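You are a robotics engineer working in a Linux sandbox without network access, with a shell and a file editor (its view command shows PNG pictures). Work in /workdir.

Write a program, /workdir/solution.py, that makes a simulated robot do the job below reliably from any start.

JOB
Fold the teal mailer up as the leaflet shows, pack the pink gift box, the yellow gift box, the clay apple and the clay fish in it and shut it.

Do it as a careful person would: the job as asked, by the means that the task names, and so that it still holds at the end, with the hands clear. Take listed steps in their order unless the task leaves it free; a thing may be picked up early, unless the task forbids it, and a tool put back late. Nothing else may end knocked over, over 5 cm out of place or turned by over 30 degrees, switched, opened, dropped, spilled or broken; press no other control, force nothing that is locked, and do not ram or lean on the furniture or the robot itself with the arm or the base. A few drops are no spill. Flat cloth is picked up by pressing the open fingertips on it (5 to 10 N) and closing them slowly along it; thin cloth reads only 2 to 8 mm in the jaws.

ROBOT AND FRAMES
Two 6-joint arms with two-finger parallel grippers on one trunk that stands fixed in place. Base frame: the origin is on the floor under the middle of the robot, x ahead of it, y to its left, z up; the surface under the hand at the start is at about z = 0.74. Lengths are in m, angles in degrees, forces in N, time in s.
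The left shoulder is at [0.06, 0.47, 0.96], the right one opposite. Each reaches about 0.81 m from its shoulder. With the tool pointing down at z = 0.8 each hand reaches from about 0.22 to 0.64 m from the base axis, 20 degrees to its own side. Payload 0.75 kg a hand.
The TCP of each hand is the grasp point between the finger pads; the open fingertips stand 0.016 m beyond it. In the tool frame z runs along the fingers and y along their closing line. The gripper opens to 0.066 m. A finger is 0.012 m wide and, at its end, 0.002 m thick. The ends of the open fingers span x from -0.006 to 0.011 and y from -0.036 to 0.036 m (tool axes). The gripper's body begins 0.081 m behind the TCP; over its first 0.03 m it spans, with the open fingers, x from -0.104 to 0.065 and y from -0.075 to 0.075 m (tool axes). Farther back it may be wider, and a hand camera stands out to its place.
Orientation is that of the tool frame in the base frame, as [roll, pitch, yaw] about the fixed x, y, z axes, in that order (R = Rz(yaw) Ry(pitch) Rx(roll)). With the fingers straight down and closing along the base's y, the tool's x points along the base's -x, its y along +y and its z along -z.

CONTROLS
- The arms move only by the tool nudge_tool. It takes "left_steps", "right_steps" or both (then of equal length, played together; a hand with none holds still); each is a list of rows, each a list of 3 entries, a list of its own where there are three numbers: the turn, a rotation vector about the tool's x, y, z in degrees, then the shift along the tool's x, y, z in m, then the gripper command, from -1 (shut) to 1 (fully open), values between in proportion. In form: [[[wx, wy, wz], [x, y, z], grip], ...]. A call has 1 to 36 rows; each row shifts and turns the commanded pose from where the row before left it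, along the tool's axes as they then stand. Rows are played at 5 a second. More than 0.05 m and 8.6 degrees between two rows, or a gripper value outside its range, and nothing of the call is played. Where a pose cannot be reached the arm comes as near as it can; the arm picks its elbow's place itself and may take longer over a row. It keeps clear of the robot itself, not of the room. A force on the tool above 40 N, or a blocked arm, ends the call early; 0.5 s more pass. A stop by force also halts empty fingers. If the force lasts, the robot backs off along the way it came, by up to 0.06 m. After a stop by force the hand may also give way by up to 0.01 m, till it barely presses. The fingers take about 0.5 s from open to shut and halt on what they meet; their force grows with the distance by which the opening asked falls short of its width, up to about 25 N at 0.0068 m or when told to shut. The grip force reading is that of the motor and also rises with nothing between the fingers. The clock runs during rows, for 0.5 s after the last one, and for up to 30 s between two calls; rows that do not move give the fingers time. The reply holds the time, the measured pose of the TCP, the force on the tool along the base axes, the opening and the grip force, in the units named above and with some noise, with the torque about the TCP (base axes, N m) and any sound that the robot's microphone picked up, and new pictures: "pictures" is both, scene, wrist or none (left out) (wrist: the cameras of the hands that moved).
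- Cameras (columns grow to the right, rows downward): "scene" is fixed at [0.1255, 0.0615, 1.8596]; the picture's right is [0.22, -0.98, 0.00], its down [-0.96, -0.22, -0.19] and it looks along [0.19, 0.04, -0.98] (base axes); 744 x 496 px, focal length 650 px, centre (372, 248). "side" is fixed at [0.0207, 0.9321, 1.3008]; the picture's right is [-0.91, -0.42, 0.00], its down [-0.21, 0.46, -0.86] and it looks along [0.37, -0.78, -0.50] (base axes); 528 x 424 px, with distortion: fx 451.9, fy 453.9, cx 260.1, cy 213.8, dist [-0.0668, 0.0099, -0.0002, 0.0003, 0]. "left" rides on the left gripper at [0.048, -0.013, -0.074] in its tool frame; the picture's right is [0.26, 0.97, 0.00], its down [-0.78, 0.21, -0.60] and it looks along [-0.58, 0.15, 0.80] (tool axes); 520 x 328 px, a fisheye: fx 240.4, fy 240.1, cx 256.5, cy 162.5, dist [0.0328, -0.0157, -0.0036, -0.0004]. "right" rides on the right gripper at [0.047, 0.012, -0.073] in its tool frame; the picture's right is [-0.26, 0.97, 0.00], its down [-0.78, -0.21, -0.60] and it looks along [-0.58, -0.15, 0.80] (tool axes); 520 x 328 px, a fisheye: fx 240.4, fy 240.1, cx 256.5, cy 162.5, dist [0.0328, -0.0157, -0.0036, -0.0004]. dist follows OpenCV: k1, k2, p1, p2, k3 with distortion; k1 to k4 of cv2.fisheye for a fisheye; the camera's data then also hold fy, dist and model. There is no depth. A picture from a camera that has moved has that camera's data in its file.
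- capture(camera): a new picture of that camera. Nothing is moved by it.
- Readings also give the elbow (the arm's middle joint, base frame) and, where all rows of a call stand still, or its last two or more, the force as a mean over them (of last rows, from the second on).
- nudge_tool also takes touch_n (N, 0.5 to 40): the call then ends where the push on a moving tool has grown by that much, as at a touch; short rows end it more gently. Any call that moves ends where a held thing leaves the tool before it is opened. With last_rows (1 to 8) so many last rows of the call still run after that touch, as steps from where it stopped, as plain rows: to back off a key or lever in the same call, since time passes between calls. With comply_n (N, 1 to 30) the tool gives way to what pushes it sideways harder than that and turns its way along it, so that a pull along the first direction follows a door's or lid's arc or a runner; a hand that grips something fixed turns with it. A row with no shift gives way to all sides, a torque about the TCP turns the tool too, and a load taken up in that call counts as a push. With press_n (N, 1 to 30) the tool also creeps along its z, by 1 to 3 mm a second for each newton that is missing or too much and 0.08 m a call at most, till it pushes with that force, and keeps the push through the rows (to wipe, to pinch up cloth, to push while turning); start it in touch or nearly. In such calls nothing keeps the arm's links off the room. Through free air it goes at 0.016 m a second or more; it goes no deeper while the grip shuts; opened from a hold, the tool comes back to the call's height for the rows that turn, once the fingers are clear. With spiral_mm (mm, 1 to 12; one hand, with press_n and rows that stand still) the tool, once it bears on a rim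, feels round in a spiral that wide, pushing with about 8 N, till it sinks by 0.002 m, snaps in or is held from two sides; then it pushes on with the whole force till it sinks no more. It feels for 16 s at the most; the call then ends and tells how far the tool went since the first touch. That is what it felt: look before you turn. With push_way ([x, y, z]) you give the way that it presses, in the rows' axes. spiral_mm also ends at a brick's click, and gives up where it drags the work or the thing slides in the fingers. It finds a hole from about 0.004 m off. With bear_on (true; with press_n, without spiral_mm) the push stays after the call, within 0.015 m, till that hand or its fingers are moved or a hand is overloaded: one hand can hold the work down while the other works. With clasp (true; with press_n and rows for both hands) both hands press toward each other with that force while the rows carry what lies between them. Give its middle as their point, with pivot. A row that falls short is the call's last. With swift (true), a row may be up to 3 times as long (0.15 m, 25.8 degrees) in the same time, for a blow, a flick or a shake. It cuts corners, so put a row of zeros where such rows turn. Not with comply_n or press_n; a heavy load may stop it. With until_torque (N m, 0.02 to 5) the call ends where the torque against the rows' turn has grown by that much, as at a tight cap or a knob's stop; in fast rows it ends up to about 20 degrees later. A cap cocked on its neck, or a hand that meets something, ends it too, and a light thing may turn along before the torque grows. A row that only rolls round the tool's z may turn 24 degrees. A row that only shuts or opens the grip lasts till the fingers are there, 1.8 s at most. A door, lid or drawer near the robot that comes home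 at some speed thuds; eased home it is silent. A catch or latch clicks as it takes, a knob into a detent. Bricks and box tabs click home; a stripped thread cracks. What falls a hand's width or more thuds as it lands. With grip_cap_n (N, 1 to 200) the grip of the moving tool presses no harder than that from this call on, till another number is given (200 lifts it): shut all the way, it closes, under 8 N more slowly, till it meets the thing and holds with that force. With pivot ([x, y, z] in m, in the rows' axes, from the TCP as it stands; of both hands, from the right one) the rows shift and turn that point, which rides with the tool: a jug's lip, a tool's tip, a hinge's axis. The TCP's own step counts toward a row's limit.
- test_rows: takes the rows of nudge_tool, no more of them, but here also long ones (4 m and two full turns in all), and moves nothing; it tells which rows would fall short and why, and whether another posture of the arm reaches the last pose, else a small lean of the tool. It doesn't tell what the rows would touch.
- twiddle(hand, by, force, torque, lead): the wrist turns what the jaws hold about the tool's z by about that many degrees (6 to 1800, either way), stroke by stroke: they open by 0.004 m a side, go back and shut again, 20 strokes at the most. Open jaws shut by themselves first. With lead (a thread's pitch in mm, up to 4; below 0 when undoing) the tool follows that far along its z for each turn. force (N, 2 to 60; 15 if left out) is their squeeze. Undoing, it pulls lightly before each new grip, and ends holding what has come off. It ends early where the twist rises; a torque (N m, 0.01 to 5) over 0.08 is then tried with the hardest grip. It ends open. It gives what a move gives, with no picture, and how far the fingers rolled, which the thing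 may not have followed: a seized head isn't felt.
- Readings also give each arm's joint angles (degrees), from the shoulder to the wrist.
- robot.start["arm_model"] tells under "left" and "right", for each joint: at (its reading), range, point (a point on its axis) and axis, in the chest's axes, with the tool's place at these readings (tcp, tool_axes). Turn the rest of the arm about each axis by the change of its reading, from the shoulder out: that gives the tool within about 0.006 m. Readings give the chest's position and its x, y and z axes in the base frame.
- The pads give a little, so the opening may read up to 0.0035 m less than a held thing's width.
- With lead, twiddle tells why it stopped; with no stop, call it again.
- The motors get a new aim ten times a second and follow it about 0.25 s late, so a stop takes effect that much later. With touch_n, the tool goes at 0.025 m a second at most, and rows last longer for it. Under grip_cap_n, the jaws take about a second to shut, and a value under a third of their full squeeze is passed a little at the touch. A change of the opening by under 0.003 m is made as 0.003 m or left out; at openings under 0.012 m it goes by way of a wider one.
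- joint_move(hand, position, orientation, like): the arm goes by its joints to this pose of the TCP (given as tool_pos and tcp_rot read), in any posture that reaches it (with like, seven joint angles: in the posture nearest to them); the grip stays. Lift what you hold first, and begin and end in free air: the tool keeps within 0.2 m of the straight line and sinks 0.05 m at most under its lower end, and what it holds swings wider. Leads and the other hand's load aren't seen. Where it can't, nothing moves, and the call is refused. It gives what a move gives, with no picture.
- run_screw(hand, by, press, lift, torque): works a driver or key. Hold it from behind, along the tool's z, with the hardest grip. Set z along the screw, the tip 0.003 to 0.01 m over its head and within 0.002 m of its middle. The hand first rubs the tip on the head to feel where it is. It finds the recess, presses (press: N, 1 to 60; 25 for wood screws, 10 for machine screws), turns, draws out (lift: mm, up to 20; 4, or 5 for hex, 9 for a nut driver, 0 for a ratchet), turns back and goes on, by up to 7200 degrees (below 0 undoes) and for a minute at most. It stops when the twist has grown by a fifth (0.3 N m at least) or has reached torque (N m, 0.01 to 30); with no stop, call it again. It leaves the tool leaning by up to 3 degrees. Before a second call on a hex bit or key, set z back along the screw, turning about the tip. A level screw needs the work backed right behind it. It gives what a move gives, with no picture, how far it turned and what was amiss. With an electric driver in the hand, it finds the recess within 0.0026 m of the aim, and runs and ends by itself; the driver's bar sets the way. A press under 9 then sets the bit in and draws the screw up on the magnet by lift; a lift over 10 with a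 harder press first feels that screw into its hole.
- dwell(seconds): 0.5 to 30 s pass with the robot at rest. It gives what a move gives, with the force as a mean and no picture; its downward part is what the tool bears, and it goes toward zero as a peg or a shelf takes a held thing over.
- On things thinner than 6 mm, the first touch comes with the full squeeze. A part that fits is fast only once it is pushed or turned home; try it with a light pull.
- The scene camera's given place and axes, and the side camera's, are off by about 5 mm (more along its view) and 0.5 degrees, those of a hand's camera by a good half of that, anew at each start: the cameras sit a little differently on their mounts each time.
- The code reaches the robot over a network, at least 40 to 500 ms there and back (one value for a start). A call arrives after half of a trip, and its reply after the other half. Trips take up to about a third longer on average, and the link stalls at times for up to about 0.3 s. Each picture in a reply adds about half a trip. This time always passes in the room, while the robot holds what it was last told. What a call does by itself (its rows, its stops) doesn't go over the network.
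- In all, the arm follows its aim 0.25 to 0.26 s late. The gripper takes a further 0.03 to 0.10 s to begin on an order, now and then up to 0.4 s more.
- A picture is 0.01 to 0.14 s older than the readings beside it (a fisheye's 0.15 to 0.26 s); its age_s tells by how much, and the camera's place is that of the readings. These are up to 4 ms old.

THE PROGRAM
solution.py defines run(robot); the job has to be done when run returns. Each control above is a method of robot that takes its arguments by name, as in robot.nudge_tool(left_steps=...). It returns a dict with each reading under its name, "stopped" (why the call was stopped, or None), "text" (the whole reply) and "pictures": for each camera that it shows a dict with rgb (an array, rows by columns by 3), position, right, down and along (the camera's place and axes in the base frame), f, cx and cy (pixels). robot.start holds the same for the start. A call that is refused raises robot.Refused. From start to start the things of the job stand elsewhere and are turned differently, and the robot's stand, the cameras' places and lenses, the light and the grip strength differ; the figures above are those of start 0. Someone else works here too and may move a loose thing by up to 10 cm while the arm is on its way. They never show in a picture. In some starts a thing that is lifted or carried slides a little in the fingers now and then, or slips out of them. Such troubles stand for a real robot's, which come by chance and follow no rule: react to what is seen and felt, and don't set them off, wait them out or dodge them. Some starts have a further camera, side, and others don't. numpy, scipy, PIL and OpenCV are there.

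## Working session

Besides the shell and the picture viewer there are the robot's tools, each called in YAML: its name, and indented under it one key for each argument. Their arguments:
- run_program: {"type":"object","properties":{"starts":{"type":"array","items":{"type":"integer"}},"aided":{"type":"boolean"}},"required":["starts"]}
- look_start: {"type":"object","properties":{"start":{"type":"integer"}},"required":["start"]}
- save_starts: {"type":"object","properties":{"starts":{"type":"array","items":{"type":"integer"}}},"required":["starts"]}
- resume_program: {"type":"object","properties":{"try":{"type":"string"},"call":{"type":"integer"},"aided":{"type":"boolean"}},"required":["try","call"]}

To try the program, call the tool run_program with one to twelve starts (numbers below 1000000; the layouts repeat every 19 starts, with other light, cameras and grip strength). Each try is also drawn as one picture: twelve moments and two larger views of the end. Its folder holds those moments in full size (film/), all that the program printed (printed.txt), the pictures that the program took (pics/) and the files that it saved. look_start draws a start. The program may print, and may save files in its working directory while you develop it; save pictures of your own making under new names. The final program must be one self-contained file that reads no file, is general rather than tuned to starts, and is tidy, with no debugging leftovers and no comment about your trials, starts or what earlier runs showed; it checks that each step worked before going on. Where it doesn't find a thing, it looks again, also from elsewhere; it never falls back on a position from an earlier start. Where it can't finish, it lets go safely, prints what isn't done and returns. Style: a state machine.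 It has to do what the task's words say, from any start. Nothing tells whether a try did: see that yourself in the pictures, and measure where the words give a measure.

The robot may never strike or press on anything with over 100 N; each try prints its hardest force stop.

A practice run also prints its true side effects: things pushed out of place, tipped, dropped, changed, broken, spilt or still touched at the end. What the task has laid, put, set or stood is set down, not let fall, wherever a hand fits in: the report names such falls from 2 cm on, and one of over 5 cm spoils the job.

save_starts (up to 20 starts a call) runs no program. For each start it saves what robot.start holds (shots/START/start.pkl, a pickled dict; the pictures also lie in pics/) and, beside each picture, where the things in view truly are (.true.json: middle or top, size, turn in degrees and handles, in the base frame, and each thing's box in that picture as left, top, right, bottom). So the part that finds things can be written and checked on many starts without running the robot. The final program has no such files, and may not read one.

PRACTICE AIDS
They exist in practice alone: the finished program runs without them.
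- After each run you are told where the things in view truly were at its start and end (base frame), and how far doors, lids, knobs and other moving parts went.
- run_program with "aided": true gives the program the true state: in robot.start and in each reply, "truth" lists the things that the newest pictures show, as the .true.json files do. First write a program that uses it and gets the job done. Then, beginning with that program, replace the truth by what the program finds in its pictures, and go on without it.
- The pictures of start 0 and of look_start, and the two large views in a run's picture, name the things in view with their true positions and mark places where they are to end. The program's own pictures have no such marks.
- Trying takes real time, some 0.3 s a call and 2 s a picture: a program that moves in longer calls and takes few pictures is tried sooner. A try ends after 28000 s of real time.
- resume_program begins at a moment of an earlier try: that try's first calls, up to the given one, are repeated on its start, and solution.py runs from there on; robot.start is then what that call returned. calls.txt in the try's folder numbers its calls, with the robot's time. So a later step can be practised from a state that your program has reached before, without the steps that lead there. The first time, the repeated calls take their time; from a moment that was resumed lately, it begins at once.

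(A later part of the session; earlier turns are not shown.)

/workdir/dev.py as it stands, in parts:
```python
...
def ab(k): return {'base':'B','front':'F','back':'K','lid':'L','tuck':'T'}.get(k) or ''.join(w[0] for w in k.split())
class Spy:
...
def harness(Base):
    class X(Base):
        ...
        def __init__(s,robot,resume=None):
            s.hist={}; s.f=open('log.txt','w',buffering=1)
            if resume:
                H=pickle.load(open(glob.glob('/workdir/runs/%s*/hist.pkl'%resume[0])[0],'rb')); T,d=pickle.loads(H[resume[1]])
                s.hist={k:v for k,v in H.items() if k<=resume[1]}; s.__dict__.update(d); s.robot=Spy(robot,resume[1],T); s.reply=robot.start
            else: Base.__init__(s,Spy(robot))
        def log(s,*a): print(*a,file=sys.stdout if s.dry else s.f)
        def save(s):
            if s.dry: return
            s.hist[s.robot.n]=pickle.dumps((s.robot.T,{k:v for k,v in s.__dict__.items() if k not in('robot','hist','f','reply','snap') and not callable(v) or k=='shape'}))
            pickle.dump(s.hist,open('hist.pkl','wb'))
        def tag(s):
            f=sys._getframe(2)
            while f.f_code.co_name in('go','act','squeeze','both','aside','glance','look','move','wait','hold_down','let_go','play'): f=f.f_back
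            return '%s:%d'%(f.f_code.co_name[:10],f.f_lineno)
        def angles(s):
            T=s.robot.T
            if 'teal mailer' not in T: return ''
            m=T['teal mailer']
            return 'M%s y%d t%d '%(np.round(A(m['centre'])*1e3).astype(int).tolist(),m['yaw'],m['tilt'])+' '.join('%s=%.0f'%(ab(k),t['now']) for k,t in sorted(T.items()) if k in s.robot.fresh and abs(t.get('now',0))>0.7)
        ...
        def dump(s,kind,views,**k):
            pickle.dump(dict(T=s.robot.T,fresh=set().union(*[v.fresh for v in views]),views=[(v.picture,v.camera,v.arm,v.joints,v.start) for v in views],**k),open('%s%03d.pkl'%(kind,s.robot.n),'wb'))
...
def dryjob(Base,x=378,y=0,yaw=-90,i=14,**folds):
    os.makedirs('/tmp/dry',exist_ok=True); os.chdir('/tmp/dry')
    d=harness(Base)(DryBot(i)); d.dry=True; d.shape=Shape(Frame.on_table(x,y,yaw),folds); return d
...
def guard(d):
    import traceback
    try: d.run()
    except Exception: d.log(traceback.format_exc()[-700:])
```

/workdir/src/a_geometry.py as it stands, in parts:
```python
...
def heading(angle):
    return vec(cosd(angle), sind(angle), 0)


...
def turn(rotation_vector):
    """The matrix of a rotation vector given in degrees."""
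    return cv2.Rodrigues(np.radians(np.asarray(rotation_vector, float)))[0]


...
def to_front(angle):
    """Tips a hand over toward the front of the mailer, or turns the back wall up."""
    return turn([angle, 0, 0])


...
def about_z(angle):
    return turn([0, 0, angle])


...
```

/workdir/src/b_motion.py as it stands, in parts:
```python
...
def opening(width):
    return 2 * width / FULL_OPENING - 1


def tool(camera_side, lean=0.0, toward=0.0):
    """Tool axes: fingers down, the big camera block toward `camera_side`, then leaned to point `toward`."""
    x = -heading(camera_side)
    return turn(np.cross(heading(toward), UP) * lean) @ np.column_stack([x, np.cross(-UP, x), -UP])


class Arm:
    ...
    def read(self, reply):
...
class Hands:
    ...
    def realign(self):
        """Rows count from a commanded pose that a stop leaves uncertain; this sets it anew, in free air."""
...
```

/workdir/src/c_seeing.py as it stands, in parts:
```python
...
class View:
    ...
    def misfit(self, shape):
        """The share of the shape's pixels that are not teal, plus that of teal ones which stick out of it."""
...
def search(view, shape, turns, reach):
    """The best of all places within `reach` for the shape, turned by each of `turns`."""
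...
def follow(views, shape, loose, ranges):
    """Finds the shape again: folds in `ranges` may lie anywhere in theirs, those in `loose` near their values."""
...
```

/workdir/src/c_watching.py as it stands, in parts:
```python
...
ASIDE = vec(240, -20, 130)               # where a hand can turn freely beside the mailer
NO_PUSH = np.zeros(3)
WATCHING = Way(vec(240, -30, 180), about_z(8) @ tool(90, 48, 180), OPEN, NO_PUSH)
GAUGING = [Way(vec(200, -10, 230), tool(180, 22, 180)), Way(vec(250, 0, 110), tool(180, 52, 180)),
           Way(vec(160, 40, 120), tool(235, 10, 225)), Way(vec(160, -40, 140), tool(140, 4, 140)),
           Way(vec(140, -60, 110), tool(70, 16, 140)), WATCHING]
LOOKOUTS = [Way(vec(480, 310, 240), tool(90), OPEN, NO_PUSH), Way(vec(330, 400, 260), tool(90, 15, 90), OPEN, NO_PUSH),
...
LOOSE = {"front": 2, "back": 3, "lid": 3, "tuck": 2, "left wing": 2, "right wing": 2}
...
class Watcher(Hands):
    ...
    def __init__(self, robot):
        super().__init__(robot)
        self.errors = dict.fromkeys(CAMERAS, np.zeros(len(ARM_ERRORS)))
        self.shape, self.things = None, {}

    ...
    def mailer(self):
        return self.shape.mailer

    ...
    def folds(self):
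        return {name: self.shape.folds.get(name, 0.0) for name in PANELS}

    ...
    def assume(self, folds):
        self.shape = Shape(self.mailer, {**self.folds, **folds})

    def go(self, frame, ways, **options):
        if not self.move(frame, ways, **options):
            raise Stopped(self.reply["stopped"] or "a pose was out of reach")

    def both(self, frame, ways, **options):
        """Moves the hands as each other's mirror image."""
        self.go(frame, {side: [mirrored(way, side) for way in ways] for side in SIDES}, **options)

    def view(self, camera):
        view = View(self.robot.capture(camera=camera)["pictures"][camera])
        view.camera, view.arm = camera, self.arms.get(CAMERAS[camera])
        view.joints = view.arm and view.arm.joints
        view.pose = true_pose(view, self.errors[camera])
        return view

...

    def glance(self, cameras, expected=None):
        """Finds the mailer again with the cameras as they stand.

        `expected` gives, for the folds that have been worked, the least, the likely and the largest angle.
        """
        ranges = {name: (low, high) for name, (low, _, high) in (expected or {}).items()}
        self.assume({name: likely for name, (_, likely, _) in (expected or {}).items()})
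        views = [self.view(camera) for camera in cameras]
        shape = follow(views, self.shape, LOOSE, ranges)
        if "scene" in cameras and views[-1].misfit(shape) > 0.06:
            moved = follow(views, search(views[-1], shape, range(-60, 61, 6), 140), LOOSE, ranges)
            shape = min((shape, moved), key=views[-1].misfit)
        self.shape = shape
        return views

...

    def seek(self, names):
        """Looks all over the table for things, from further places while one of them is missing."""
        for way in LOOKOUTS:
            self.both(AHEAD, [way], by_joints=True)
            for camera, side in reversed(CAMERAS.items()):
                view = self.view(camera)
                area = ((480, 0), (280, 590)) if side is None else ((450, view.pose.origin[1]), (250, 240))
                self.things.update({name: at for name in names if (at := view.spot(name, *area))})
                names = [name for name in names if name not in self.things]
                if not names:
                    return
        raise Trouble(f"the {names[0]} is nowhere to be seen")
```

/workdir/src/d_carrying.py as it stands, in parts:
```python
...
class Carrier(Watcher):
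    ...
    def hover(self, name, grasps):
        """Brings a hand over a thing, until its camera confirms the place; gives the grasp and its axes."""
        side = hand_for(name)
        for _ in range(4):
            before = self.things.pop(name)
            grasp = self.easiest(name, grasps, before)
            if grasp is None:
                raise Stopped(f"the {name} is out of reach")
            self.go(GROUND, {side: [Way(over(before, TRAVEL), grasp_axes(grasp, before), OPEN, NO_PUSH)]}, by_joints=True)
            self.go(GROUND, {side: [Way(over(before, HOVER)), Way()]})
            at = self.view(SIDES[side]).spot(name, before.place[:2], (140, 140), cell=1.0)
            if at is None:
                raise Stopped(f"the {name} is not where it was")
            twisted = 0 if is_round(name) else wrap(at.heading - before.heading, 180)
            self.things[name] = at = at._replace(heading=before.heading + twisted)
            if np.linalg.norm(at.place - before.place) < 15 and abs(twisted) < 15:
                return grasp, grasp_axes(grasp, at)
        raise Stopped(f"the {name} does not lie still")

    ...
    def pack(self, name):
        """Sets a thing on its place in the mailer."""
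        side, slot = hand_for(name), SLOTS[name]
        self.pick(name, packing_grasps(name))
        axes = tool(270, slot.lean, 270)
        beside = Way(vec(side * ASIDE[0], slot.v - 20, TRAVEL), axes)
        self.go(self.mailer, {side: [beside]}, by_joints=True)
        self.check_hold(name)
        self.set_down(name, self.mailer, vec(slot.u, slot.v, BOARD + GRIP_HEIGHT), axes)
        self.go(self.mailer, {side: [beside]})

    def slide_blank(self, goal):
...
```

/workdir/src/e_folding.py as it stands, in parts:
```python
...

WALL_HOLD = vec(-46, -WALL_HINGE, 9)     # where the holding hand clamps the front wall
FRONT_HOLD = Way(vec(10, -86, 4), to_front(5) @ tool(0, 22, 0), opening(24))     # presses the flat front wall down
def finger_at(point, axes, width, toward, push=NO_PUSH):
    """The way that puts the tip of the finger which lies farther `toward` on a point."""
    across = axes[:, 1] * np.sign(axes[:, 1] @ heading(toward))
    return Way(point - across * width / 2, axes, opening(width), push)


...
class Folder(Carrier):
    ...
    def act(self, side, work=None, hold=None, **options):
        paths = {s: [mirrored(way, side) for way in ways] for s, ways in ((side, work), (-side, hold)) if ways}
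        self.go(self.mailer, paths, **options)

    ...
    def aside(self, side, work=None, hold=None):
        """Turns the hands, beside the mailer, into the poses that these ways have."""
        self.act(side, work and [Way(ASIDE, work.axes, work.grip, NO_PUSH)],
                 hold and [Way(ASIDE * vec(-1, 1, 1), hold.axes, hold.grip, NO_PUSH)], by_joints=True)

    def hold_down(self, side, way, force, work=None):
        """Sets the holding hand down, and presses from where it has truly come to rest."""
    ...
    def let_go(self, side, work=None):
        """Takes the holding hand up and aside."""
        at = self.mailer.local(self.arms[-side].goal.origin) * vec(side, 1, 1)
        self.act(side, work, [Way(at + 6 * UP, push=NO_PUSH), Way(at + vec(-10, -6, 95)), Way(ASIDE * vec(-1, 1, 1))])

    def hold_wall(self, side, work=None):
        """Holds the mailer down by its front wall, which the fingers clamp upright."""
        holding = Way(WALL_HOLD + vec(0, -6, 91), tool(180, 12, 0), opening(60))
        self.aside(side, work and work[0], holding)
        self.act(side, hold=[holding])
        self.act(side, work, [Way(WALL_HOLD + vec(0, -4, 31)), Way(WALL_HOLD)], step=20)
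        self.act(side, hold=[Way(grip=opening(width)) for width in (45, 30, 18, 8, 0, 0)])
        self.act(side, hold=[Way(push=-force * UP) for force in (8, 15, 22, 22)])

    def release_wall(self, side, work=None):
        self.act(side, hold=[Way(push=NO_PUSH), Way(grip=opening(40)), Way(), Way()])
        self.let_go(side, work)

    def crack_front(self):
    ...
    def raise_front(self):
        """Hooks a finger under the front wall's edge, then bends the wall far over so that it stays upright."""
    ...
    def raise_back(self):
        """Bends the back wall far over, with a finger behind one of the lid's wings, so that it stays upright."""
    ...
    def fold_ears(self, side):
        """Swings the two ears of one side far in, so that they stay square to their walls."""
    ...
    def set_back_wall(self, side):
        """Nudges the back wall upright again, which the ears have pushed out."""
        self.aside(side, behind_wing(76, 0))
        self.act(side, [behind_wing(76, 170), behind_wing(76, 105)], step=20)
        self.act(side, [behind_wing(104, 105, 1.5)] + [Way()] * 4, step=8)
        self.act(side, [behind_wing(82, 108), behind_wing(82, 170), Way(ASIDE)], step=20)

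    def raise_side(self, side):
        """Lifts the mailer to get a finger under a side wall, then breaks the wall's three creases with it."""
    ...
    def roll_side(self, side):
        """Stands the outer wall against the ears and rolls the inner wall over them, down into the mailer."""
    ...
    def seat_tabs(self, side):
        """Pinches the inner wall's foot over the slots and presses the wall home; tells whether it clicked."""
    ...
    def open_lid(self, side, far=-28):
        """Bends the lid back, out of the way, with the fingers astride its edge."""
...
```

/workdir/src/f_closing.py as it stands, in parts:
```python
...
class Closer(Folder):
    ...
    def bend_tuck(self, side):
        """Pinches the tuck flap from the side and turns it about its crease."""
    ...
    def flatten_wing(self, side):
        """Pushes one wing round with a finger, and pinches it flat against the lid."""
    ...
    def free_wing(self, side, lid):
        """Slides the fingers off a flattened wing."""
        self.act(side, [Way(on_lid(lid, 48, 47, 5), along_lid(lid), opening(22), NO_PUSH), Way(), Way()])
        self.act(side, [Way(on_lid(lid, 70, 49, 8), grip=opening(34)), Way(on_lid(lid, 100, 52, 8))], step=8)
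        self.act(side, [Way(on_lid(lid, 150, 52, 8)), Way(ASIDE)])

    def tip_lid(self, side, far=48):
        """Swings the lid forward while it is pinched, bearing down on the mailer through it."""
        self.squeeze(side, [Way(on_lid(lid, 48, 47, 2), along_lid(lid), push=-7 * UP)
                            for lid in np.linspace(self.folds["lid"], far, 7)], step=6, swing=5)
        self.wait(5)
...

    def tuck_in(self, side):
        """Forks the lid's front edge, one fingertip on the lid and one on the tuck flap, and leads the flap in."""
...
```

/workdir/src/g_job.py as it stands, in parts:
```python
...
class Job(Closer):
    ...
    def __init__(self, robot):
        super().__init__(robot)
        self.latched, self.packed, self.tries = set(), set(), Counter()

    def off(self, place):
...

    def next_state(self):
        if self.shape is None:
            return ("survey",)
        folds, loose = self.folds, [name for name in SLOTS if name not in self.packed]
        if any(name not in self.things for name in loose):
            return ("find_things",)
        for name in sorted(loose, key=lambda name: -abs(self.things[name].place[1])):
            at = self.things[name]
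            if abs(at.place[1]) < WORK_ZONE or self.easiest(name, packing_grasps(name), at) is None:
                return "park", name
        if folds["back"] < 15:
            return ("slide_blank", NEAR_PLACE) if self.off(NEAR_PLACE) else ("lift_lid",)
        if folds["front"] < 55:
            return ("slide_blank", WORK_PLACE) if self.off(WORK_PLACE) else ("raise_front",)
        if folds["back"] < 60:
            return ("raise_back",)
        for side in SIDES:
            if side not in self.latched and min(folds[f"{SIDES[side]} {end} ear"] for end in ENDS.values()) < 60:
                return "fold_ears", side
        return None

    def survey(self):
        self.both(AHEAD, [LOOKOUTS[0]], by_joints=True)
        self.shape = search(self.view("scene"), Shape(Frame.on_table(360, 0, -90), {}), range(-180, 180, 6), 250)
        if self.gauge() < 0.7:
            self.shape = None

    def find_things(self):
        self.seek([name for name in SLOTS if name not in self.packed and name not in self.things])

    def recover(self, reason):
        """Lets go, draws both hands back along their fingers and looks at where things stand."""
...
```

```bash
cd /workdir && python3 - <<'EOF'
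import re
def sub(f,a,b,n=1):
    s=open(f).read(); assert a in s,(f,a); open(f,'w').write(s.replace(a,b,n))
f='src/c_watching.py'
sub(f,'GAUGING = [','BEHIND = Way(vec(235, 85, 150), about_z(34) @ tool(90, 55, 180), OPEN, NO_PUSH)\nGAUGING = [')
sub(f,'Way(vec(140, -60, 110), tool(70, 16, 140)), WATCHING]','Way(vec(140, -60, 110), tool(70, 16, 140)), BEHIND, WATCHING]')
s=open(f).read()
a=s.index('    def glance('); b=s.index('    def seek(')
s=s[:a]+'''    def locate(self, views, expected=None):
        """Finds the mailer again in views, of which the scene camera's is the last.

        `expected` gives, for the folds that have been worked, the least, the likely and the largest angle.
        """
        ranges = {name: (low, high) for name, (low, _, high) in (expected or {}).items()}
        self.assume({name: likely for name, (_, likely, _) in (expected or {}).items()})
        shape = follow(views, self.shape, LOOSE, ranges)
        if views[-1].misfit(shape) > 0.06:
            moved = follow(views, search(views[-1], shape, range(-60, 61, 6), 140), LOOSE, ranges)
            shape = min((shape, moved), key=views[-1].misfit)
        self.shape = shape

    def look(self, expected=None):
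        """Looks at the mailer from both sides and from above; after a fold, from its back corners as well."""
        views = []
        for way in (BEHIND, WATCHING) if expected else (WATCHING,):
            self.both(self.stance, [way], by_joints=True)
            if self.adrift:
                self.realign()
            views += [self.view("right"), self.view("left")]
        views.append(self.view("scene"))
        self.locate(views, expected)
        return views

'''+s[b:]
open(f,'w').write(s)

f='dev.py'
s=open(f).read()
a=s.index('        def glance('); b=s.index('        def next_state(')
s=s[:a]+'''        def locate(s,views,ranges=None):
            s.assume({k:v[1] for k,v in (ranges or {}).items()})
            if s.dry: return
            before=s.shape; Base.locate(s,views,ranges); s.dump('look',views,shape=before,ranges=ranges); s.save()
            s.robot.fresh=set().union(*[v.fresh for v in views])
            s.log(s.robot.n,'LOOK',s.tag(),'%.0f %.0f %.1f'%(*s.mailer.origin[:2],s.mailer.yaw),' '.join('%s=%.0f'%(ab(k),a) for k,a in sorted(s.folds.items()) if abs(a)>1.5),'mis%.2f'%max(v.misfit(s.shape) for v in views),'\\n      TRUE',s.angles(),'t=%.0f'%s.reply['time'])
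'''+s[b:]
s=s.replace("s.hist={k:v for k,v in H.items() if k<=resume[1]}; s.__dict__.update(d)","s.hist={k:v for k,v in H.items() if k<=resume[1]}; s.adrift=False; s.__dict__.update(d)")
open(f,'w').write(s)

f='src/e_folding.py'
sub(f,'''        holding = Way(WALL_HOLD + vec(0, -6, 91), tool(180, 12, 0), opening(60))
        self.aside(side, work and work[0], holding)
        self.act(side, hold=[holding])
        self.act(side, work, [Way(WALL_HOLD + vec(0, -4, 31)), Way(WALL_HOLD)], step=20)
        self.act(side, hold=[Way(grip=opening(width)) for width in (45, 30, 18, 8, 0, 0)])
''','''        holding = Way(WALL_HOLD + vec(0, -6, 91), tool(180, 12, 0), opening(60))
        self.aside(side, work and work[0], holding)
        self.act(side, hold=[holding])
        self.act(side, work, [Way(WALL_HOLD + vec(0, -4, 31)), Way(WALL_HOLD + 24 * UP)], step=20)
        self.act(side, hold=[Way(grip=opening(width)) for width in (45, 30, 18, 12, 12)] + [Way(WALL_HOLD)], step=8)
        self.act(side, hold=[Way(grip=opening(width)) for width in (6, 0, 0)])
''')
sub(f,'''        self.act(side, hold=[Way(push=NO_PUSH), Way(grip=opening(40)), Way(), Way()])
        self.let_go(side, work)
''','''        self.act(side, hold=[Way(push=NO_PUSH), Way(grip=opening(14)), Way(), Way(), Way(WALL_HOLD + 24 * UP),
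                             Way(grip=opening(40))])
        self.let_go(side, work)
''')
s=open(f).read()
s+='''
    def fold_side(self, side):
        """Makes the double wall of one side."""
        name = SIDES[side]
        self.hold_wall(side)
        if self.folds["back"] < 82:
            self.set_back_wall(side)
        self.raise_side(side)
        self.roll_side(side)
        if self.seat_tabs(side) >= 2:
            self.latched.add(side)
        self.act(side, [Way(ASIDE)])
        if side in self.latched and self.folds["lid"] > 0:
            self.open_lid(side)
        self.release_wall(side)
        if side in self.latched:
            self.assume({f"{name} {part}": 90 for part in ("outer", "top", "inner", "front ear", "back ear")})
            self.look({"front": (75, 88, 92), "back": (75, 88, 92), "lid": (-25, -8, 25)})
        else:
            self.look({f"{name} outer": (0, 55, 92), f"{name} top": (0, 60, 95), f"{name} inner": (0, 50, 95),
                       "front": (55, 84, 92), "back": (55, 82, 92)})
'''
open(f,'w').write(s)

f='src/f_closing.py'
s=open(f).read()
s+='''        self.look({"lid": (20, 91, 93), "tuck": (40, 88, 110)})

    def fold_flaps(self, side):
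        """Folds one wing in, and the tuck flap too if it is still flat; after the second wing, tips the lid."""
        wing, other = (f"{SIDES[s]} wing" for s in (side, -side))
        expected = {wing: (0, 100, 130), "lid": (-25, self.folds["lid"], 50)}
        self.hold_wall(side)
        if self.folds["tuck"] < 35:
            self.bend_tuck(side)
            expected["tuck"] = (0, 60, 100)
        self.flatten_wing(side)
        if self.folds[other] < 60:
            self.free_wing(side, self.folds["lid"])
            self.release_wall(side)
        else:
            self.release_wall(side)
            self.tip_lid(side)
            self.free_wing(side, 30)
            expected["lid"] = (-25, 24, 60)
        self.look(expected)
'''
open(f,'w').write(s)

f='src/g_job.py'
sub(f,'''                return "fold_ears", side
        return None
''','''                return "fold_ears", side
        for side in (-1, 1):
            if side not in self.latched:
                return "fold_side", side
        if loose:
            return "pack", loose[0]
        for side in SIDES:
            if folds[f"{SIDES[side]} wing"] < 60:
                return "fold_flaps", side
        if folds["lid"] < 85:
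            return "tuck_in", 1
        return None
''')
sub(f,'''        self.latched, self.packed, self.tries = set(), set(), Counter()
''','''        self.tries = Counter()
''')
sub('src/c_watching.py','self.shape, self.things = None, {}','self.shape, self.things, self.latched, self.packed = None, {}, set(), set()')
sub('src/d_carrying.py','''        self.go(self.mailer, {side: [beside]})
''','''        self.view(SIDES[side])
        self.packed.add(name)
        self.go(self.mailer, {side: [beside]})
        self.look()
''')
EOF
cat > t8.py <<'EOF'
from dev import *
import sys
x,y,yaw=map(float,sys.argv[1:4])
d=dryjob(Job,x,y,yaw,back=30,lid=10); d.look()
d.raise_front(); d.raise_back(); d.fold_ears(1); d.fold_ears(-1)
for s in(-1,1):
    d.clicks=0; st=d.seat_tabs; d.seat_tabs=lambda s:(st(s),2)[1]; d.fold_side(s); del d.seat_tabs
d.fold_flaps(1); d.fold_flaps(-1); d.tuck_in(1)
EOF
python3 t8.py 385 0 -90 | grep -aE "hand|stand|joint|Trouble|Error|LOOK|look" | cut -c1-200 | head -50
```

```text
raise_fron:157 L.fin+1/B:-1@6 R.fin+1/F:-1@1 CMD.rail/hand:6@3 [14] [53, 31, 107, 60, 16, -96] [43, 46, 90, 65, 28, -85]
fold_ears:189 L.fin+1/F:-7@0 L.fin-1/F:-1@0 CMD+1.fish/stand:4@7 CMD+1.rail/stand:6@7 [10] [45, 30, 137, 144, 36, -130]
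fold_ears:189 R.fin-1/F:-10@0 CMD-1.fish/stand:4@7 CMD-1.rail/stand:6@7 [10] [45, 30, 137, 144, 36, -130]
roll_side:238 R.fin-1/F:-10@0 CMD.fish/hand:3@9 R.fish/hand:3@10 [11] [58, 40, 92, -27, 40, -103]
seat_tabs:244 R.fin-1/F:-10@0 CMD.fish/hand:3@0 R.fish/hand:3@0 [5] [58, 39, 93, -27, 40, -103]
seat_tabs:244 R.fin-1/F:-10@0 R.fish/hand:6@0 CMD.fish/hand:6@0 [5] [57, 39, 93, -27, 40, -103]
roll_side:238 L.fin+1/F:-4@0 L.fin-1/F:-1@0 CMD.rail/hand:1@10 CMD.rail2/hand:2@10 R.rail/hand:4@10 R.rail2/hand:4@10 [11] [58, 40, 92, -27, 40, -103]
seat_tabs:244 L.fin+1/F:-4@0 L.fin-1/F:-1@0 CMD.rail/hand:1@0 CMD.rail2/hand:2@0 R.rail/hand:4@0 R.rail2/hand:4@0 [5] [58, 39, 93, -27, 40, -103]
seat_tabs:244 L.fin+1/F:-4@0 L.fin-1/F:-1@0 CMD.rail/hand:4@0 CMD.rail2/hand:4@0 [5] [57, 39, 93, -27, 40, -103]
seat_tabs:244 L.fin+1/F:-4@0 R.fin+1/rfe:-2@3 R.fin-1/rfe:-1@1 L.fin-1/F:-1@0 CMD.rail/hand:6@0 CMD.rail2/hand:6@0 [5] [57, 38, 95, -27, 39, -103]
```

```bash
cd /workdir && sed -i 's/WALL_HOLD = vec(-46, -WALL_HINGE, 9) /WALL_HOLD = vec(-49, -WALL_HINGE, 9) /; s/holding = Way(WALL_HOLD + vec(0, -6, 91), tool(180, 12, 0)/holding = Way(WALL_HOLD + vec(0, -6, 91), tool(180, 14, 0)/' src/e_folding.py && python3 t8.py 385 0 -90 | grep -aE "hand|stand|joint|Trouble|Error|hold_wall|look" | cut -c1-200 | head -70
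cat > solution.py <<'EOF'
import sys; sys.path.insert(0,'/workdir')
from dev import *
def run(robot):
    d=harness(Job)(robot)
    guard(d)
EOF
```

```text
raise_fron:157 L.fin+1/B:-1@6 R.fin+1/F:-1@1 CMD.rail/hand:6@3 [14] [53, 31, 107, 60, 16, -96] [43, 46, 90, 65, 28, -85]
hold_wall:93  [29] [14, 16, 118, 54, 61, -81] [30, 9, 116, 16, 50, 110]
hold_wall:94  [8] [55, 27, 93, 11, 49, 138]
hold_wall:95  [11] [16, 46, 78, 51, 66, -71] [54, 35, 94, 13, 40, 135]
hold_wall:96 L.fin+1/F:-1@8 [9] [54, 38, 95, 14, 37, 134]
hold_wall:97 L.fin+1/F:-7@2 L.fin-1/F:-1@3 [4] [54, 38, 95, 14, 37, 134]
hold_wall:98 L.fin+1/F:-7@1 L.fin-1/F:-1@0 [5] [54, 38, 95, 14, 37, 134]
fold_ears:189 L.fin+1/F:-7@0 L.fin-1/F:-1@0 CMD+1.fish/stand:4@7 CMD+1.rail/stand:6@7 [10] [45, 30, 137, 144, 36, -130]
hold_wall:93  [29] [14, 16, 118, 54, 61, -81] [30, 9, 116, 16, 50, 110]
hold_wall:94  [8] [55, 27, 93, 11, 49, 138]
hold_wall:95  [11] [16, 46, 78, 51, 66, -71] [54, 35, 94, 13, 40, 135]
hold_wall:96 R.fin-1/F:-8@8 [9] [54, 38, 95, 14, 37, 134]
hold_wall:97 R.fin-1/F:-11@1 [4] [54, 38, 95, 14, 37, 134]
hold_wall:98 R.fin-1/F:-10@0 [5] [54, 38, 95, 14, 37, 134]
fold_ears:189 R.fin-1/F:-10@0 CMD-1.fish/stand:4@7 CMD-1.rail/stand:6@7 [10] [45, 30, 137, 144, 36, -130]
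hold_wall:93  [29] [30, 9, 116, 16, 50, 110]
hold_wall:94  [8] [55, 27, 93, 11, 49, 138]
hold_wall:95  [6] [54, 35, 94, 13, 40, 135]
hold_wall:96 R.fin-1/F:-8@8 [9] [54, 38, 95, 14, 37, 134]
hold_wall:97 R.fin-1/F:-11@1 [4] [54, 38, 95, 14, 37, 134]
hold_wall:98 R.fin-1/F:-10@0 [5] [54, 38, 95, 14, 37, 134]
hold_wall:93  [29] [30, 9, 116, 16, 50, 110]
hold_wall:94  [8] [55, 27, 93, 11, 49, 138]
hold_wall:95  [6] [54, 35, 94, 13, 40, 135]
hold_wall:96 L.fin-1/li:-1@8 [9] [54, 38, 95, 14, 37, 134]
hold_wall:97 L.fin+1/F:-4@2 L.fin-1/li:-1@1 [4] [54, 38, 95, 14, 37, 134]
hold_wall:98 L.fin+1/F:-4@1 L.fin-1/li:-1@0 [5] [54, 38, 95, 14, 37, 134]
hold_wall:93  [29] [30, 9, 116, 16, 50, 110]
hold_wall:94  [8] [55, 27, 93, 11, 49, 138]
hold_wall:95  [6] [54, 35, 94, 13, 40, 135]
hold_wall:96 L.fin-1/li:-1@8 [9] [54, 38, 95, 14, 37, 134]
hold_wall:97 L.fin+1/F:-4@2 L.fin-1/li:-1@1 [4] [54, 38, 95, 14, 37, 134]
hold_wall:98 L.fin+1/F:-4@1 L.fin-1/li:-1@0 [5] [54, 38, 95, 14, 37, 134]
hold_wall:93  [29] [30, 9, 116, 16, 50, 110]
hold_wall:94  [8] [55, 27, 93, 11, 49, 138]
hold_wall:95 R.rail/rw:5@5 [6] [54, 35, 94, 13, 40, 135]
hold_wall:96 R.fin+1/ri:-1@8 R.rail/rw:4@7 [9] [54, 38, 95, 14, 37, 134]
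hold_wall:97 R.fin-1/F:-4@2 R.fin+1/ri:-1@1 R.rail/rw:5@2 [4] [54, 38, 95, 14, 37, 134]
hold_wall:98 R.fin-1/F:-4@1 R.fin+1/ri:-1@0 R.rail/rw:5@1 [5] [54, 38, 95, 14, 37, 134]
```

```bash
cd /workdir && sed -i 's/WALL_HOLD = vec(-49, -WALL_HINGE, 9) /WALL_HOLD = vec(-46, -WALL_HINGE, 9) /; s/holding = Way(WALL_HOLD + vec(0, -6, 91), tool(180, 14, 0)/holding = Way(WALL_HOLD + vec(0, -6, 91), tool(180, 12, 0)/' src/e_folding.py && python3 t8.py 385 0 -90 | grep -aE "Trouble|Error|fold_side|fold_flaps" | cut -c1-200 | head
```

```text
fold_side:280 R.fin-1/F:-10@0 [7] [45, 5, 122, -22, 40, -120]
fold_side:286  [34] [10, 43, 72, 49, 93, -34] [10, 43, 72, 49, 93, -34]
fold_side:286  [8] [13, 6, 122, 57, 62, -28] [13, 6, 122, 57, 62, -28]
fold_side:280 L.fin+1/F:-4@0 L.fin-1/F:-1@0 [7] [45, 5, 122, -22, 40, -120]
fold_side:286  [34] [10, 43, 72, 49, 93, -34] [10, 43, 72, 49, 93, -34]
fold_side:286  [8] [13, 6, 122, 57, 62, -28] [13, 6, 122, 57, 62, -28]
fold_flaps:132  [34] [10, 43, 72, 49, 93, -34] [10, 43, 72, 49, 93, -34]
fold_flaps:132  [8] [13, 6, 122, 57, 62, -28] [13, 6, 122, 57, 62, -28]
fold_flaps:132  [34] [10, 43, 72, 49, 93, -34] [10, 43, 72, 49, 93, -34]
fold_flaps:132  [8] [13, 6, 122, 57, 62, -28] [13, 6, 122, 57, 62, -28]
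```

run_program:
  starts: [13,10,9]
  aided: true

```text
start 13: the program ran to its end; ended at 512 s after 229 calls; force stops 0; side effects: none; picture: runs/069_start13/film.png
truly, at the start (base frame, m): teal mailer middle [0.339, -0.133, 0.741], turned -66.0 degrees; pink gift box middle [0.314, -0.388, 0.749], turned 128.0 degrees; teal mailer inside top [0.343, -0.131, 0.743], turned -66.0 degrees; yellow gift box middle [0.644, -0.231, 0.749], turned -106.0 degrees; clay apple middle [0.549, 0.138, 0.749], turned 109.0 degrees; clay fish middle [0.344, 0.101, 0.75], turned 175.0 degrees; teal mailer left back ear middle [0.371, 0.009, 0.741], turned to 0.0 degrees (shut 90.0, open 0.0); teal mailer left wall top middle [0.276, 0.009, 0.741], turned to 0.0 degrees (shut 90.0, open 0.0); teal mailer left inner wall middle [0.262, 0.039, 0.741], turned to 0.0 degrees (shut 90.0, open 0.0); teal mailer left outer wall middle [0.289, -0.021, 0.741], turned to -0.0 degrees (shut 90.0, open 0.0); teal mailer left lid wing middle [0.458, 0.034, 0.741], turned to 0.0 degrees (shut 90.0, open 0.0); teal mailer back wall middle [0.42, -0.097, 0.741], turned to -0.0 degrees (shut 90.0, open 0.0); teal mailer right inner wall middle [0.416, -0.305, 0.741], turned to 0.0 degrees (shut 90.0, open 0.0); teal mailer left front ear middle [0.212, -0.063, 0.741], turned to -0.0 degrees (shut 90.0, open 0.0); teal mailer right wall top middle [0.403, -0.275, 0.741], turned to 0.0 degrees (shut 90.0, open 0.0); teal mailer right outer wall middle [0.389, -0.245, 0.741], turned to -0.0 degrees (shut 90.0, open 0.0)
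truly, at the end (base frame, m): teal mailer middle [0.381, -0.098, 0.742], turned -89.0 degrees; pink gift box middle [0.314, -0.388, 0.749], turned 128.0 degrees; teal mailer inside top [0.385, -0.098, 0.743], turned -89.0 degrees; yellow gift box middle [0.384, -0.46, 0.749], turned -180.0 degrees; clay apple middle [0.321, 0.406, 0.749], turned -174.0 degrees; clay fish middle [0.458, 0.406, 0.75], turned -151.0 degrees; teal mailer right inner wall middle [0.383, -0.287, 0.742], turned to -0.0 degrees (shut 90.0, open 0.0); teal mailer right wall top middle [0.382, -0.254, 0.742], turned to 0.1 degrees (shut 90.0, open 0.0); teal mailer left inner wall middle [0.378, 0.09, 0.742], turned to -0.0 degrees (shut 90.0, open 0.0); teal mailer right outer wall middle [0.382, -0.221, 0.741], turned to -0.0 degrees (shut 90.0, open 0.0); teal mailer right front ear middle [0.295, -0.216, 0.742], turned to 0.0 degrees (shut 90.0, open 0.0); teal mailer left wall top middle [0.379, 0.057, 0.742], turned to 0.1 degrees (shut 90.0, open 0.0); teal mailer right back ear middle [0.469, -0.214, 0.742], turned to 0.6 degrees (shut 90.0, open 0.0); teal mailer left outer wall middle [0.379, 0.024, 0.741], turned to -0.0 degrees (shut 90.0, open 0.0); teal mailer left front ear middle [0.292, 0.017, 0.742], turned to 0.0 degrees (shut 90.0, open 0.0); teal mailer left back ear middle [0.466, 0.019, 0.742], turned to 0.7 degrees (shut 90.0, open 0.0)
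truly, parts that move: teal mailer left back ear turns from 90 (shut) to 0 (open) degrees: 0 at the start, 0 to 0.8 on the way, 0.7 at the end; teal mailer left wall top turns from 90 (shut) to 0 (open) degrees: 0 at the start, 0 to 0.1 on the way, 0.1 at the end; teal mailer left inner wall turns from 90 (shut) to 0 (open) degrees: 0 at the start, 0 to 0 on the way, -0 at the end; teal mailer left outer wall turns from 90 (shut) to 0 (open) degrees: -0 at the start, -0 to 0.2 on the way, -0 at the end; teal mailer left lid wing turns from 90 (shut) to 0 (open) degrees: 0 at the start, -0.1 to 0 on the way, 0 at the end; teal mailer back wall turns from 90 (shut) to 0 (open) degrees: -0 at the start, -0.1 to 4.9 on the way, 0 at the end; teal mailer right inner wall turns from 90 (shut) to 0 (open) degrees: 0 at the start, 0 to 0 on the way, -0 at the end; teal mailer left front ear turns from 90 (shut) to 0 (open) degrees: -0 at the start, -0 to -0 on the way, 0 at the end
interrupted: the yellow gift box is not in the fingers

start 10: the program ran to its end; ended at 387 s after 170 calls; force stops 0; side effects: none; picture: runs/069_start10/film.png
truly, at the start (base frame, m): teal mailer middle [0.314, -0.118, 0.741], turned -111.0 degrees; pink gift box middle [0.31, -0.484, 0.749], turned -121.0 degrees; teal mailer inside top [0.318, -0.119, 0.743], turned -111.0 degrees; yellow gift box middle [0.462, -0.36, 0.749], turned -48.0 degrees; clay apple middle [0.441, 0.187, 0.749], turned 59.0 degrees; clay fish middle [0.343, 0.286, 0.75], turned 96.0 degrees; teal mailer left front ear middle [0.275, 0.022, 0.741], turned to -0.0 degrees (shut 90.0, open 0.0); teal mailer right back ear middle [0.353, -0.258, 0.741], turned to 0.0 degrees (shut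 90.0, open 0.0); teal mailer right lid wing middle [0.441, -0.278, 0.741], turned to 0.0 degrees (shut 90.0, open 0.0); teal mailer left wall top middle [0.371, 0.028, 0.741], turned to 0.0 degrees (shut 90.0, open 0.0); teal mailer left outer wall middle [0.359, -0.003, 0.741], turned to -0.0 degrees (shut 90.0, open 0.0); teal mailer left inner wall middle [0.382, 0.058, 0.741], turned to 0.0 degrees (shut 90.0, open 0.0); teal mailer right wall top middle [0.257, -0.263, 0.741], turned to 0.0 degrees (shut 90.0, open 0.0); teal mailer right outer wall middle [0.269, -0.232, 0.741], turned to -0.0 degrees (shut 90.0, open 0.0); teal mailer right inner wall middle [0.246, -0.293, 0.741], turned to 0.0 degrees (shut 90.0, open 0.0); teal mailer lid middle [0.477, -0.181, 0.741], turned to -0.0 degrees (shut 90.0, open 0.0)
truly, at the end (base frame, m): teal mailer middle [0.388, -0.096, 0.741], turned -90.0 degrees; pink gift box middle [0.31, -0.484, 0.749], turned -121.0 degrees; teal mailer inside top [0.392, -0.096, 0.743], turned -90.0 degrees; yellow gift box middle [0.391, -0.409, 0.749], turned -30.0 degrees; clay apple middle [0.322, 0.455, 0.749], turned 126.0 degrees; clay fish middle [0.392, 0.407, 0.75], turned 95.0 degrees; teal mailer right inner wall middle [0.387, -0.284, 0.742], turned to 0.0 degrees (shut 90.0, open 0.0); teal mailer right wall top middle [0.387, -0.252, 0.742], turned to 0.0 degrees (shut 90.0, open 0.0); teal mailer left inner wall middle [0.389, 0.092, 0.742], turned to -0.0 degrees (shut 90.0, open 0.0); teal mailer right outer wall middle [0.387, -0.219, 0.742], turned to 0.0 degrees (shut 90.0, open 0.0); teal mailer right front ear middle [0.3, -0.212, 0.742], turned to 0.0 degrees (shut 90.0, open 0.0); teal mailer left wall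 top middle [0.389, 0.06, 0.742], turned to 0.1 degrees (shut 90.0, open 0.0); teal mailer right back ear middle [0.475, -0.213, 0.742], turned to 0.0 degrees (shut 90.0, open 0.0); teal mailer left outer wall middle [0.389, 0.027, 0.742], turned to 0.0 degrees (shut 90.0, open 0.0); teal mailer left front ear middle [0.301, 0.02, 0.742], turned to 0.0 degrees (shut 90.0, open 0.0); teal mailer left back ear middle [0.476, 0.019, 0.742], turned to 0.6 degrees (shut 90.0, open 0.0)
truly, parts that move: teal mailer left front ear turns from 90 (shut) to 0 (open) degrees: -0 at the start, -0 to -0 on the way, 0 at the end; teal mailer right back ear turns from 90 (shut) to 0 (open) degrees: 0 at the start, 0 to 0.1 on the way, 0 at the end; teal mailer right lid wing turns from 90 (shut) to 0 (open) degrees: 0 at the start, 0 to 4.5 on the way, 0 at the end; teal mailer left wall top turns from 90 (shut) to 0 (open) degrees: 0 at the start, 0 to 0.1 on the way, 0.1 at the end; teal mailer left outer wall turns from 90 (shut) to 0 (open) degrees: -0 at the start, -0 to 0.3 on the way, 0 at the end; teal mailer left inner wall turns from 90 (shut) to 0 (open) degrees: 0 at the start, 0 to 0 on the way, -0 at the end; teal mailer right wall top turns from 90 (shut) to 0 (open) degrees: 0 at the start, -0.1 to 0 on the way, 0 at the end; teal mailer right outer wall turns from 90 (shut) to 0 (open) degrees: -0 at the start, -0 to 0.3 on the way, 0 at the end

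start 9: the program ran to its end; ended at 282 s after 126 calls; force stops 0; side effects: none; picture: runs/069_start9/film.png
truly, at the start (base frame, m): teal mailer middle [0.38, -0.007, 0.741], turned 170.0 degrees; pink gift box middle [0.381, -0.416, 0.749], turned -94.0 degrees; teal mailer inside top [0.38, -0.011, 0.743], turned 170.0 degrees; yellow gift box middle [0.562, -0.183, 0.749], turned -11.0 degrees; clay apple middle [0.405, 0.289, 0.749], turned -147.0 degrees; clay fish middle [0.532, 0.198, 0.75], turned -173.0 degrees; teal mailer right front ear middle [0.281, 0.098, 0.741], turned to -0.0 degrees (shut 90.0, open 0.0); teal mailer lid middle [0.35, -0.18, 0.741], turned to -0.0 degrees (shut 90.0, open 0.0); teal mailer front wall middle [0.395, 0.079, 0.741], turned to 0.0 degrees (shut 90.0, open 0.0); teal mailer left lid wing middle [0.452, -0.199, 0.741], turned to 0.0 degrees (shut 90.0, open 0.0); teal mailer back wall middle [0.365, -0.095, 0.741], turned to -0.0 degrees (shut 90.0, open 0.0); teal mailer tuck flap middle [0.336, -0.262, 0.741], turned to -0.0 degrees (shut 90.0, open 0.0); teal mailer right outer wall middle [0.259, 0.013, 0.741], turned to -0.0 degrees (shut 90.0, open 0.0); teal mailer left back ear middle [0.48, -0.113, 0.741], turned to 0.0 degrees (shut 90.0, open 0.0); teal mailer right lid wing middle [0.248, -0.164, 0.741], turned to 0.0 degrees (shut 90.0, open 0.0); teal mailer right wall top middle [0.227, 0.019, 0.741], turned to -0.0 degrees (shut 90.0, open 0.0)
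truly, at the end (base frame, m): teal mailer middle [0.394, -0.097, 0.742], turned -95.0 degrees; pink gift box middle [0.381, -0.416, 0.749], turned -94.0 degrees; teal mailer inside top [0.398, -0.097, 0.743], turned -95.0 degrees; yellow gift box middle [0.461, -0.465, 0.749], turned 0.0 degrees; clay apple middle [0.326, 0.401, 0.749], turned -114.0 degrees; clay fish middle [0.466, 0.402, 0.75], turned -150.0 degrees; teal mailer right inner wall middle [0.376, -0.284, 0.742], turned to -0.0 degrees (shut 90.0, open 0.0); teal mailer right wall top middle [0.379, -0.252, 0.742], turned to 0.1 degrees (shut 90.0, open 0.0); teal mailer right outer wall middle [0.382, -0.219, 0.742], turned to -0.0 degrees (shut 90.0, open 0.0); teal mailer left inner wall middle [0.412, 0.09, 0.742], turned to 0.0 degrees (shut 90.0, open 0.0); teal mailer left wall top middle [0.409, 0.058, 0.742], turned to 0.1 degrees (shut 90.0, open 0.0); teal mailer right front ear middle [0.296, -0.204, 0.742], turned to 0.1 degrees (shut 90.0, open 0.0); teal mailer right back ear middle [0.47, -0.221, 0.742], turned to 0.0 degrees (shut 90.0, open 0.0); teal mailer left front ear middle [0.318, 0.027, 0.742], turned to 0.0 degrees (shut 90.0, open 0.0); teal mailer left outer wall middle [0.406, 0.025, 0.742], turned to -0.0 degrees (shut 90.0, open 0.0); teal mailer left back ear middle [0.492, 0.01, 0.742], turned to 0.0 degrees (shut 90.0, open 0.0)
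truly, parts that move: teal mailer right front ear turns from 90 (shut) to 0 (open) degrees: -0 at the start, -0 to 0.1 on the way, 0.1 at the end; teal mailer lid turns from 90 (shut) to 0 (open) degrees: -0 at the start, -0 to -0 on the way, 0 at the end; teal mailer front wall turns from 90 (shut) to 0 (open) degrees: 0 at the start, 0 to 0 on the way, -0 at the end; teal mailer left lid wing turns from 90 (shut) to 0 (open) degrees: 0 at the start, 0 to 0.1 on the way, 0.1 at the end; teal mailer back wall turns from 90 (shut) to 0 (open) degrees: -0 at the start, -0 to -0 on the way, -0 at the end; teal mailer tuck flap turns from 90 (shut) to 0 (open) degrees: -0 at the start, -0 to 0.1 on the way, 0.1 at the end; teal mailer right outer wall turns from 90 (shut) to 0 (open) degrees: -0 at the start, -0 to 0.1 on the way, -0 at the end; teal mailer left back ear turns from 90 (shut) to 0 (open) degrees: 0 at the start, 0 to 0 on the way, 0 at the end
```

```bash
cd /workdir; for s in 13 10 9; do ./st 069_start$s | grep -av "^   T" | tail -14; done; grep -aE "crack|lift_lid" runs/069_start13/log.txt | head -36 | cut -c1-170
```

```text
151 SEE 384 -99 -87.2 F=-2 mis0.00 
151 == lift_lid t=331
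181 SEE 383 -90 -84.0  mis0.00 
181 == slide_blank  t=404
190 SEE 384 -98 -88.1  mis0.00 
190 == lift_lid t=421
220 SEE 382 -87 -85.3  mis0.00 
220 == slide_blank  t=494
229 SEE 385 -97 -89.2  mis0.00 
229 == lift_lid t=512
  File "/workdir/dev.py" line 194 in guard
  File "/workdir/src/g_job.py" line 78 in run
    raise Troublef"{state[0]} did not work"
dev.Trouble: lift_lid did not work
71 SEE 390 -94 -91.4  mis0.00 
71 == lift_lid t=145
101 SEE 390 -86 -87.8 F=-2 mis0.16 
101 == lift_lid t=219
131 SEE 389 -77 -86.4  mis0.16 
131 == lift_lid t=294
161 SEE 385 -64 -86.0  mis0.16 
161 == slide_blank  t=368
170 SEE 388 -96 -90.1  mis0.00 
170 == lift_lid t=386
  File "/workdir/dev.py" line 194 in guard
  File "/workdir/src/g_job.py" line 78 in run
    raise Troublef"{state[0]} did not work"
dev.Trouble: lift_lid did not work
90 SEE 393 -90 -98.6  mis0.00 
90 == slide_blank  t=206
99 SEE 392 -90 -96.9 F=-2 mis0.00 
99 == slide_blank  t=225
108 SEE 392 -90 -96.2  mis0.00 
108 == slide_blank  t=244
117 SEE 391 -91 -95.8  mis0.00 
117 == slide_blank  t=262
126 SEE 391 -91 -95.4  mis0.00 
126 == slide_blank  t=281
  File "/workdir/dev.py" line 194 in guard
  File "/workdir/src/g_job.py" line 78 in run
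    raise Troublef"{state[0]} did not work"
dev.Trouble: slide_blank did not work
112 ===== ('lift_lid',) t=241
113 crack_fron:114 R[239,-21,128] e[-1,-1,-2] F[0,0,-3] w66 L[-240,-21,130] e[0,-1,0] F[2,2,-1] w24  
114 crack_fron:115 R[104,193,76] e[0,0,-1] F[2,-9,0] w66  
115 crack_fron:116 L[6,-92,97] e[-4,0,-2] F[-2,-1,0] w24  
116 crack_fron:116 R[104,195,10] e[0,2,4] F[5,-13,8] w65 L[7,-87,15] e[-3,-1,0] F[-9,-4,0] w24  
117 crack_fron:116 L[10,-85,8] e[0,1,4] F[-7,-3,6] w24  
118 crack_fron:116 L[10,-85,8] e[0,0,0] F[10,4,22] w24  
119 crack_fron:117 R[104,190,10] e[3,6,3] F[1,11,5] w66  
120 crack_fron:118 R[105,182,39] e[3,0,-6] F[3,2,-3] w66  
121 crack_fron:119 R[95,81,211] e[-4,-2,-1] F[-1,1,-1] w66  
123 crack_fron:121 R[106,192,130] e[-1,-1,-7] F[-3,15,-1] w66  
124 lift_lid:130 R[138,187,114] e[-1,0,-2] F[1,-5,1] w66  
125 lift_lid:131 R[126,189,29] e[1,2,3] F[1,-2,3] w66  
126 lift_lid:132 R[108,198,29] e[16,11,3] F[4,2,2] w66  
127 lift_lid:133 L[9,-84,59] e[-1,2,-5] F[12,5,-2] w24  
128 lift_lid:134 L[3,-27,99] e[-2,-1,0] F[-4,-2,0] w40  
129 lift_lid:134 L[4,-20,12] e[-1,0,-3] F[-1,-1,-1] w40  
130 lift_lid:134 L[8,-17,7] e[3,3,3] F[2,0,8] w40  
131 lift_lid:134 L[8,-17,7] e[0,0,0] F[-4,-2,25] w40  
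132 lift_lid:135 R[73,179,43] e[-3,1,-3] F[0,-3,-1] w66  
133 lift_lid:136 R[102,49,130] e[-5,-2,-1] F[-2,6,-2] w66  
134 lift_lid:138 R[153,150,88] e[0,0,0] F[0,-6,0] w66  
135 lift_lid:139 R[239,-19,134] e[-1,1,4] F[1,1,1] w66 L[-239,-22,135] e[1,-2,5] F[3,2,1] w40  
136 lift_lid:140 R[233,86,151] e[-2,1,1] F[0,-1,-1] w66 L[-238,84,150] e[-3,-1,0] F[-1,0,0] w66  
139 lift_lid:140 R[240,-25,182] e[0,5,2] F[0,6,-2] w66 L[-241,-29,182] e[-1,1,2] F[0,0,0] w66  
142 LOOK lift_lid:140 383 -93 -83.2  mis0.00 
151 ===== ('lift_lid',) t=331
152 crack_fron:114 R[240,-18,133] e[0,2,3] F[0,3,0] w66 L[-242,-21,130] e[-2,-1,0] F[-1,-1,-2] w24  
153 crack_fron:115 R[105,193,78] e[1,0,1] F[1,-1,2] w66  
154 crack_fron:116 L[6,-91,97] e[-4,1,-2] F[-9,-3,-1] w24  
155 crack_fron:116 R[104,193,10] e[0,0,4] F[4,-12,8] w65 L[8,-86,13] e[-2,0,-2] F[7,3,-2] w24  
156 crack_fron:116 L[11,-86,8] e[1,0,4] F[-1,-1,7] w24  
157 crack_fron:116 L[11,-86,8] e[0,0,0] F[14,5,17] w23  
158 crack_fron:117 R[103,188,10] e[1,4,3] F[0,15,4] w66  
159 crack_fron:118 R[103,182,41] e[2,0,-3] F[2,3,-2] w66  
160 crack_fron:119 R[97,81,210] e[-2,-2,-2] F[0,3,0] w66  
```

```bash
cd /workdir && ls shots/13/pics shots/10/pics | grep png; cat pv; grep -n "crack\|FRONT_HOLD" src/*.py | head -20; grep -aE "lift_lid" runs/068_start3/log.txt | head -16 | cut -c1-170; cat > solution.py <<'EOF'
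import sys; sys.path.insert(0,'/workdir')
from dev import *
def run(robot):
    d=harness(Job)(robot,('069_start13',112))
    corner, outward, hinge = vec(112, 215.4, 0), heading(71), vec(0, -WALL_HINGE, BOARD / 2)
    steep = turn(np.cross(UP, outward) * 8) @ tool(161, 28, 161)
    def edge(angle, along=0.0, across=0.0, off=0.0, up=0.0):
        point = hinge + to_front(angle) @ (corner + outward * off - hinge) + UP * (2 + up)
        return finger_at(point, steep, FULL_OPENING, 71, to_front(angle) @ (UP * across - outward * along))
    d.aside(1, edge(0), FRONT_HOLD)
    d.act(1, [edge(0, off=9, up=70)])
    d.hold_down(1, FRONT_HOLD, 22, [edge(0, off=9, up=15), edge(0, across=-3, off=9)])
    d.snap='right scene'
    d.act(1, [edge(0, 0, -3), edge(0, 5, -3), Way(), Way()], step=4)
    d.act(1, [edge(0.5, 5),edge(2,5,.3)], step=4)
    for a in (4,6,8,12,16): d.act(1, [edge(a,5,1)], step=4)
EOF
```

```text
000_left.png
000_right.png
000_scene.png
000_side.png
000_left.png
000_right.png
000_scene.png
000_side.png
#!/bin/bash
# pv cam cols scale [run] [from] [to]
r=$(ls -d /workdir/runs/${4:-}* | tail -1)
cd $r/pics; python3 /workdir/sheet.py /workdir/view/$1.png $2 $3 $(ls *_$1.png | sed -n "${5:-2},${6:-\$}p")
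src/e_folding.py:6:FRONT_HOLD = Way(vec(10, -86, 4), to_front(5) @ tool(0, 22, 0), opening(24))     # presses the flat front wall down
src/e_folding.py:105:    def crack_front(self):
src/e_folding.py:114:        self.aside(1, edge(0), FRONT_HOLD)
src/e_folding.py:116:        self.hold_down(1, FRONT_HOLD, 22, [edge(0, off=9, up=15), edge(0, across=-3, off=9)])
src/e_folding.py:126:            self.crack_front()
src/e_folding.py:128:            self.aside(1, behind_wing(0, 155), FRONT_HOLD)
src/e_folding.py:129:            self.hold_down(1, FRONT_HOLD, 10)
src/e_folding.py:133:        self.act(1, hold=[Way(FRONT_HOLD.tip + 6 * UP, push=NO_PUSH), Way(FRONT_HOLD.tip + 60 * UP)], step=10)
75 ===== ('lift_lid',) t=158
76 lift_lid:157 R[239,-18,135] e[-1,2,5] F[0,1,1] w66 L[-243,-20,127] e[-3,0,-3] F[1,2,-2] w60  
77 lift_lid:158 R[103,190,80] e[-2,-3,3] F[0,0,1] w66  
78 lift_lid:159 L[1,-26,91] e[-4,0,-7] F[-3,-2,0] w60  
79 lift_lid:159 R[102,192,9] e[-2,-1,2] F[6,-8,4] w66 L[1,-19,8] e[-4,1,-6] F[-5,-3,-1] w60  
80 lift_lid:159 L[3,-17,4] e[-2,3,1] F[-11,-6,12] w59  
81 lift_lid:159 L[3,-17,3] e[0,0,0] F[1,1,30] w59  
82 lift_lid:160 R[102,188,8] e[0,4,2] F[5,8,0] w66  
83 lift_lid:161 R[102,158,89] e[0,-3,-1] F[4,7,2] w66  
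84 lift_lid:162 R[104,191,90] e[-1,-3,-2] F[-3,4,-1] w66  
85 lift_lid:163 R[130,185,87] e[-3,-2,2] F[-1,1,-1] w66  
86 lift_lid:164 R[123,185,28] e[-2,-2,2] F[3,-5,1] w66  
87 lift_lid:165 R[81,183,44] e[6,5,-2] F[1,2,-4] w66  
88 lift_lid:166 R[109,32,133] e[-2,0,3] F[-1,4,-1] w66  
89 lift_lid:168 R[153,148,89] e[0,-2,1] F[1,-1,-1] w66  
90 lift_lid:169 R[237,-21,138] e[-3,-1,8] F[-1,-1,3] w66 L[-239,-20,131] e[1,0,1] F[4,4,-1] w60  
```

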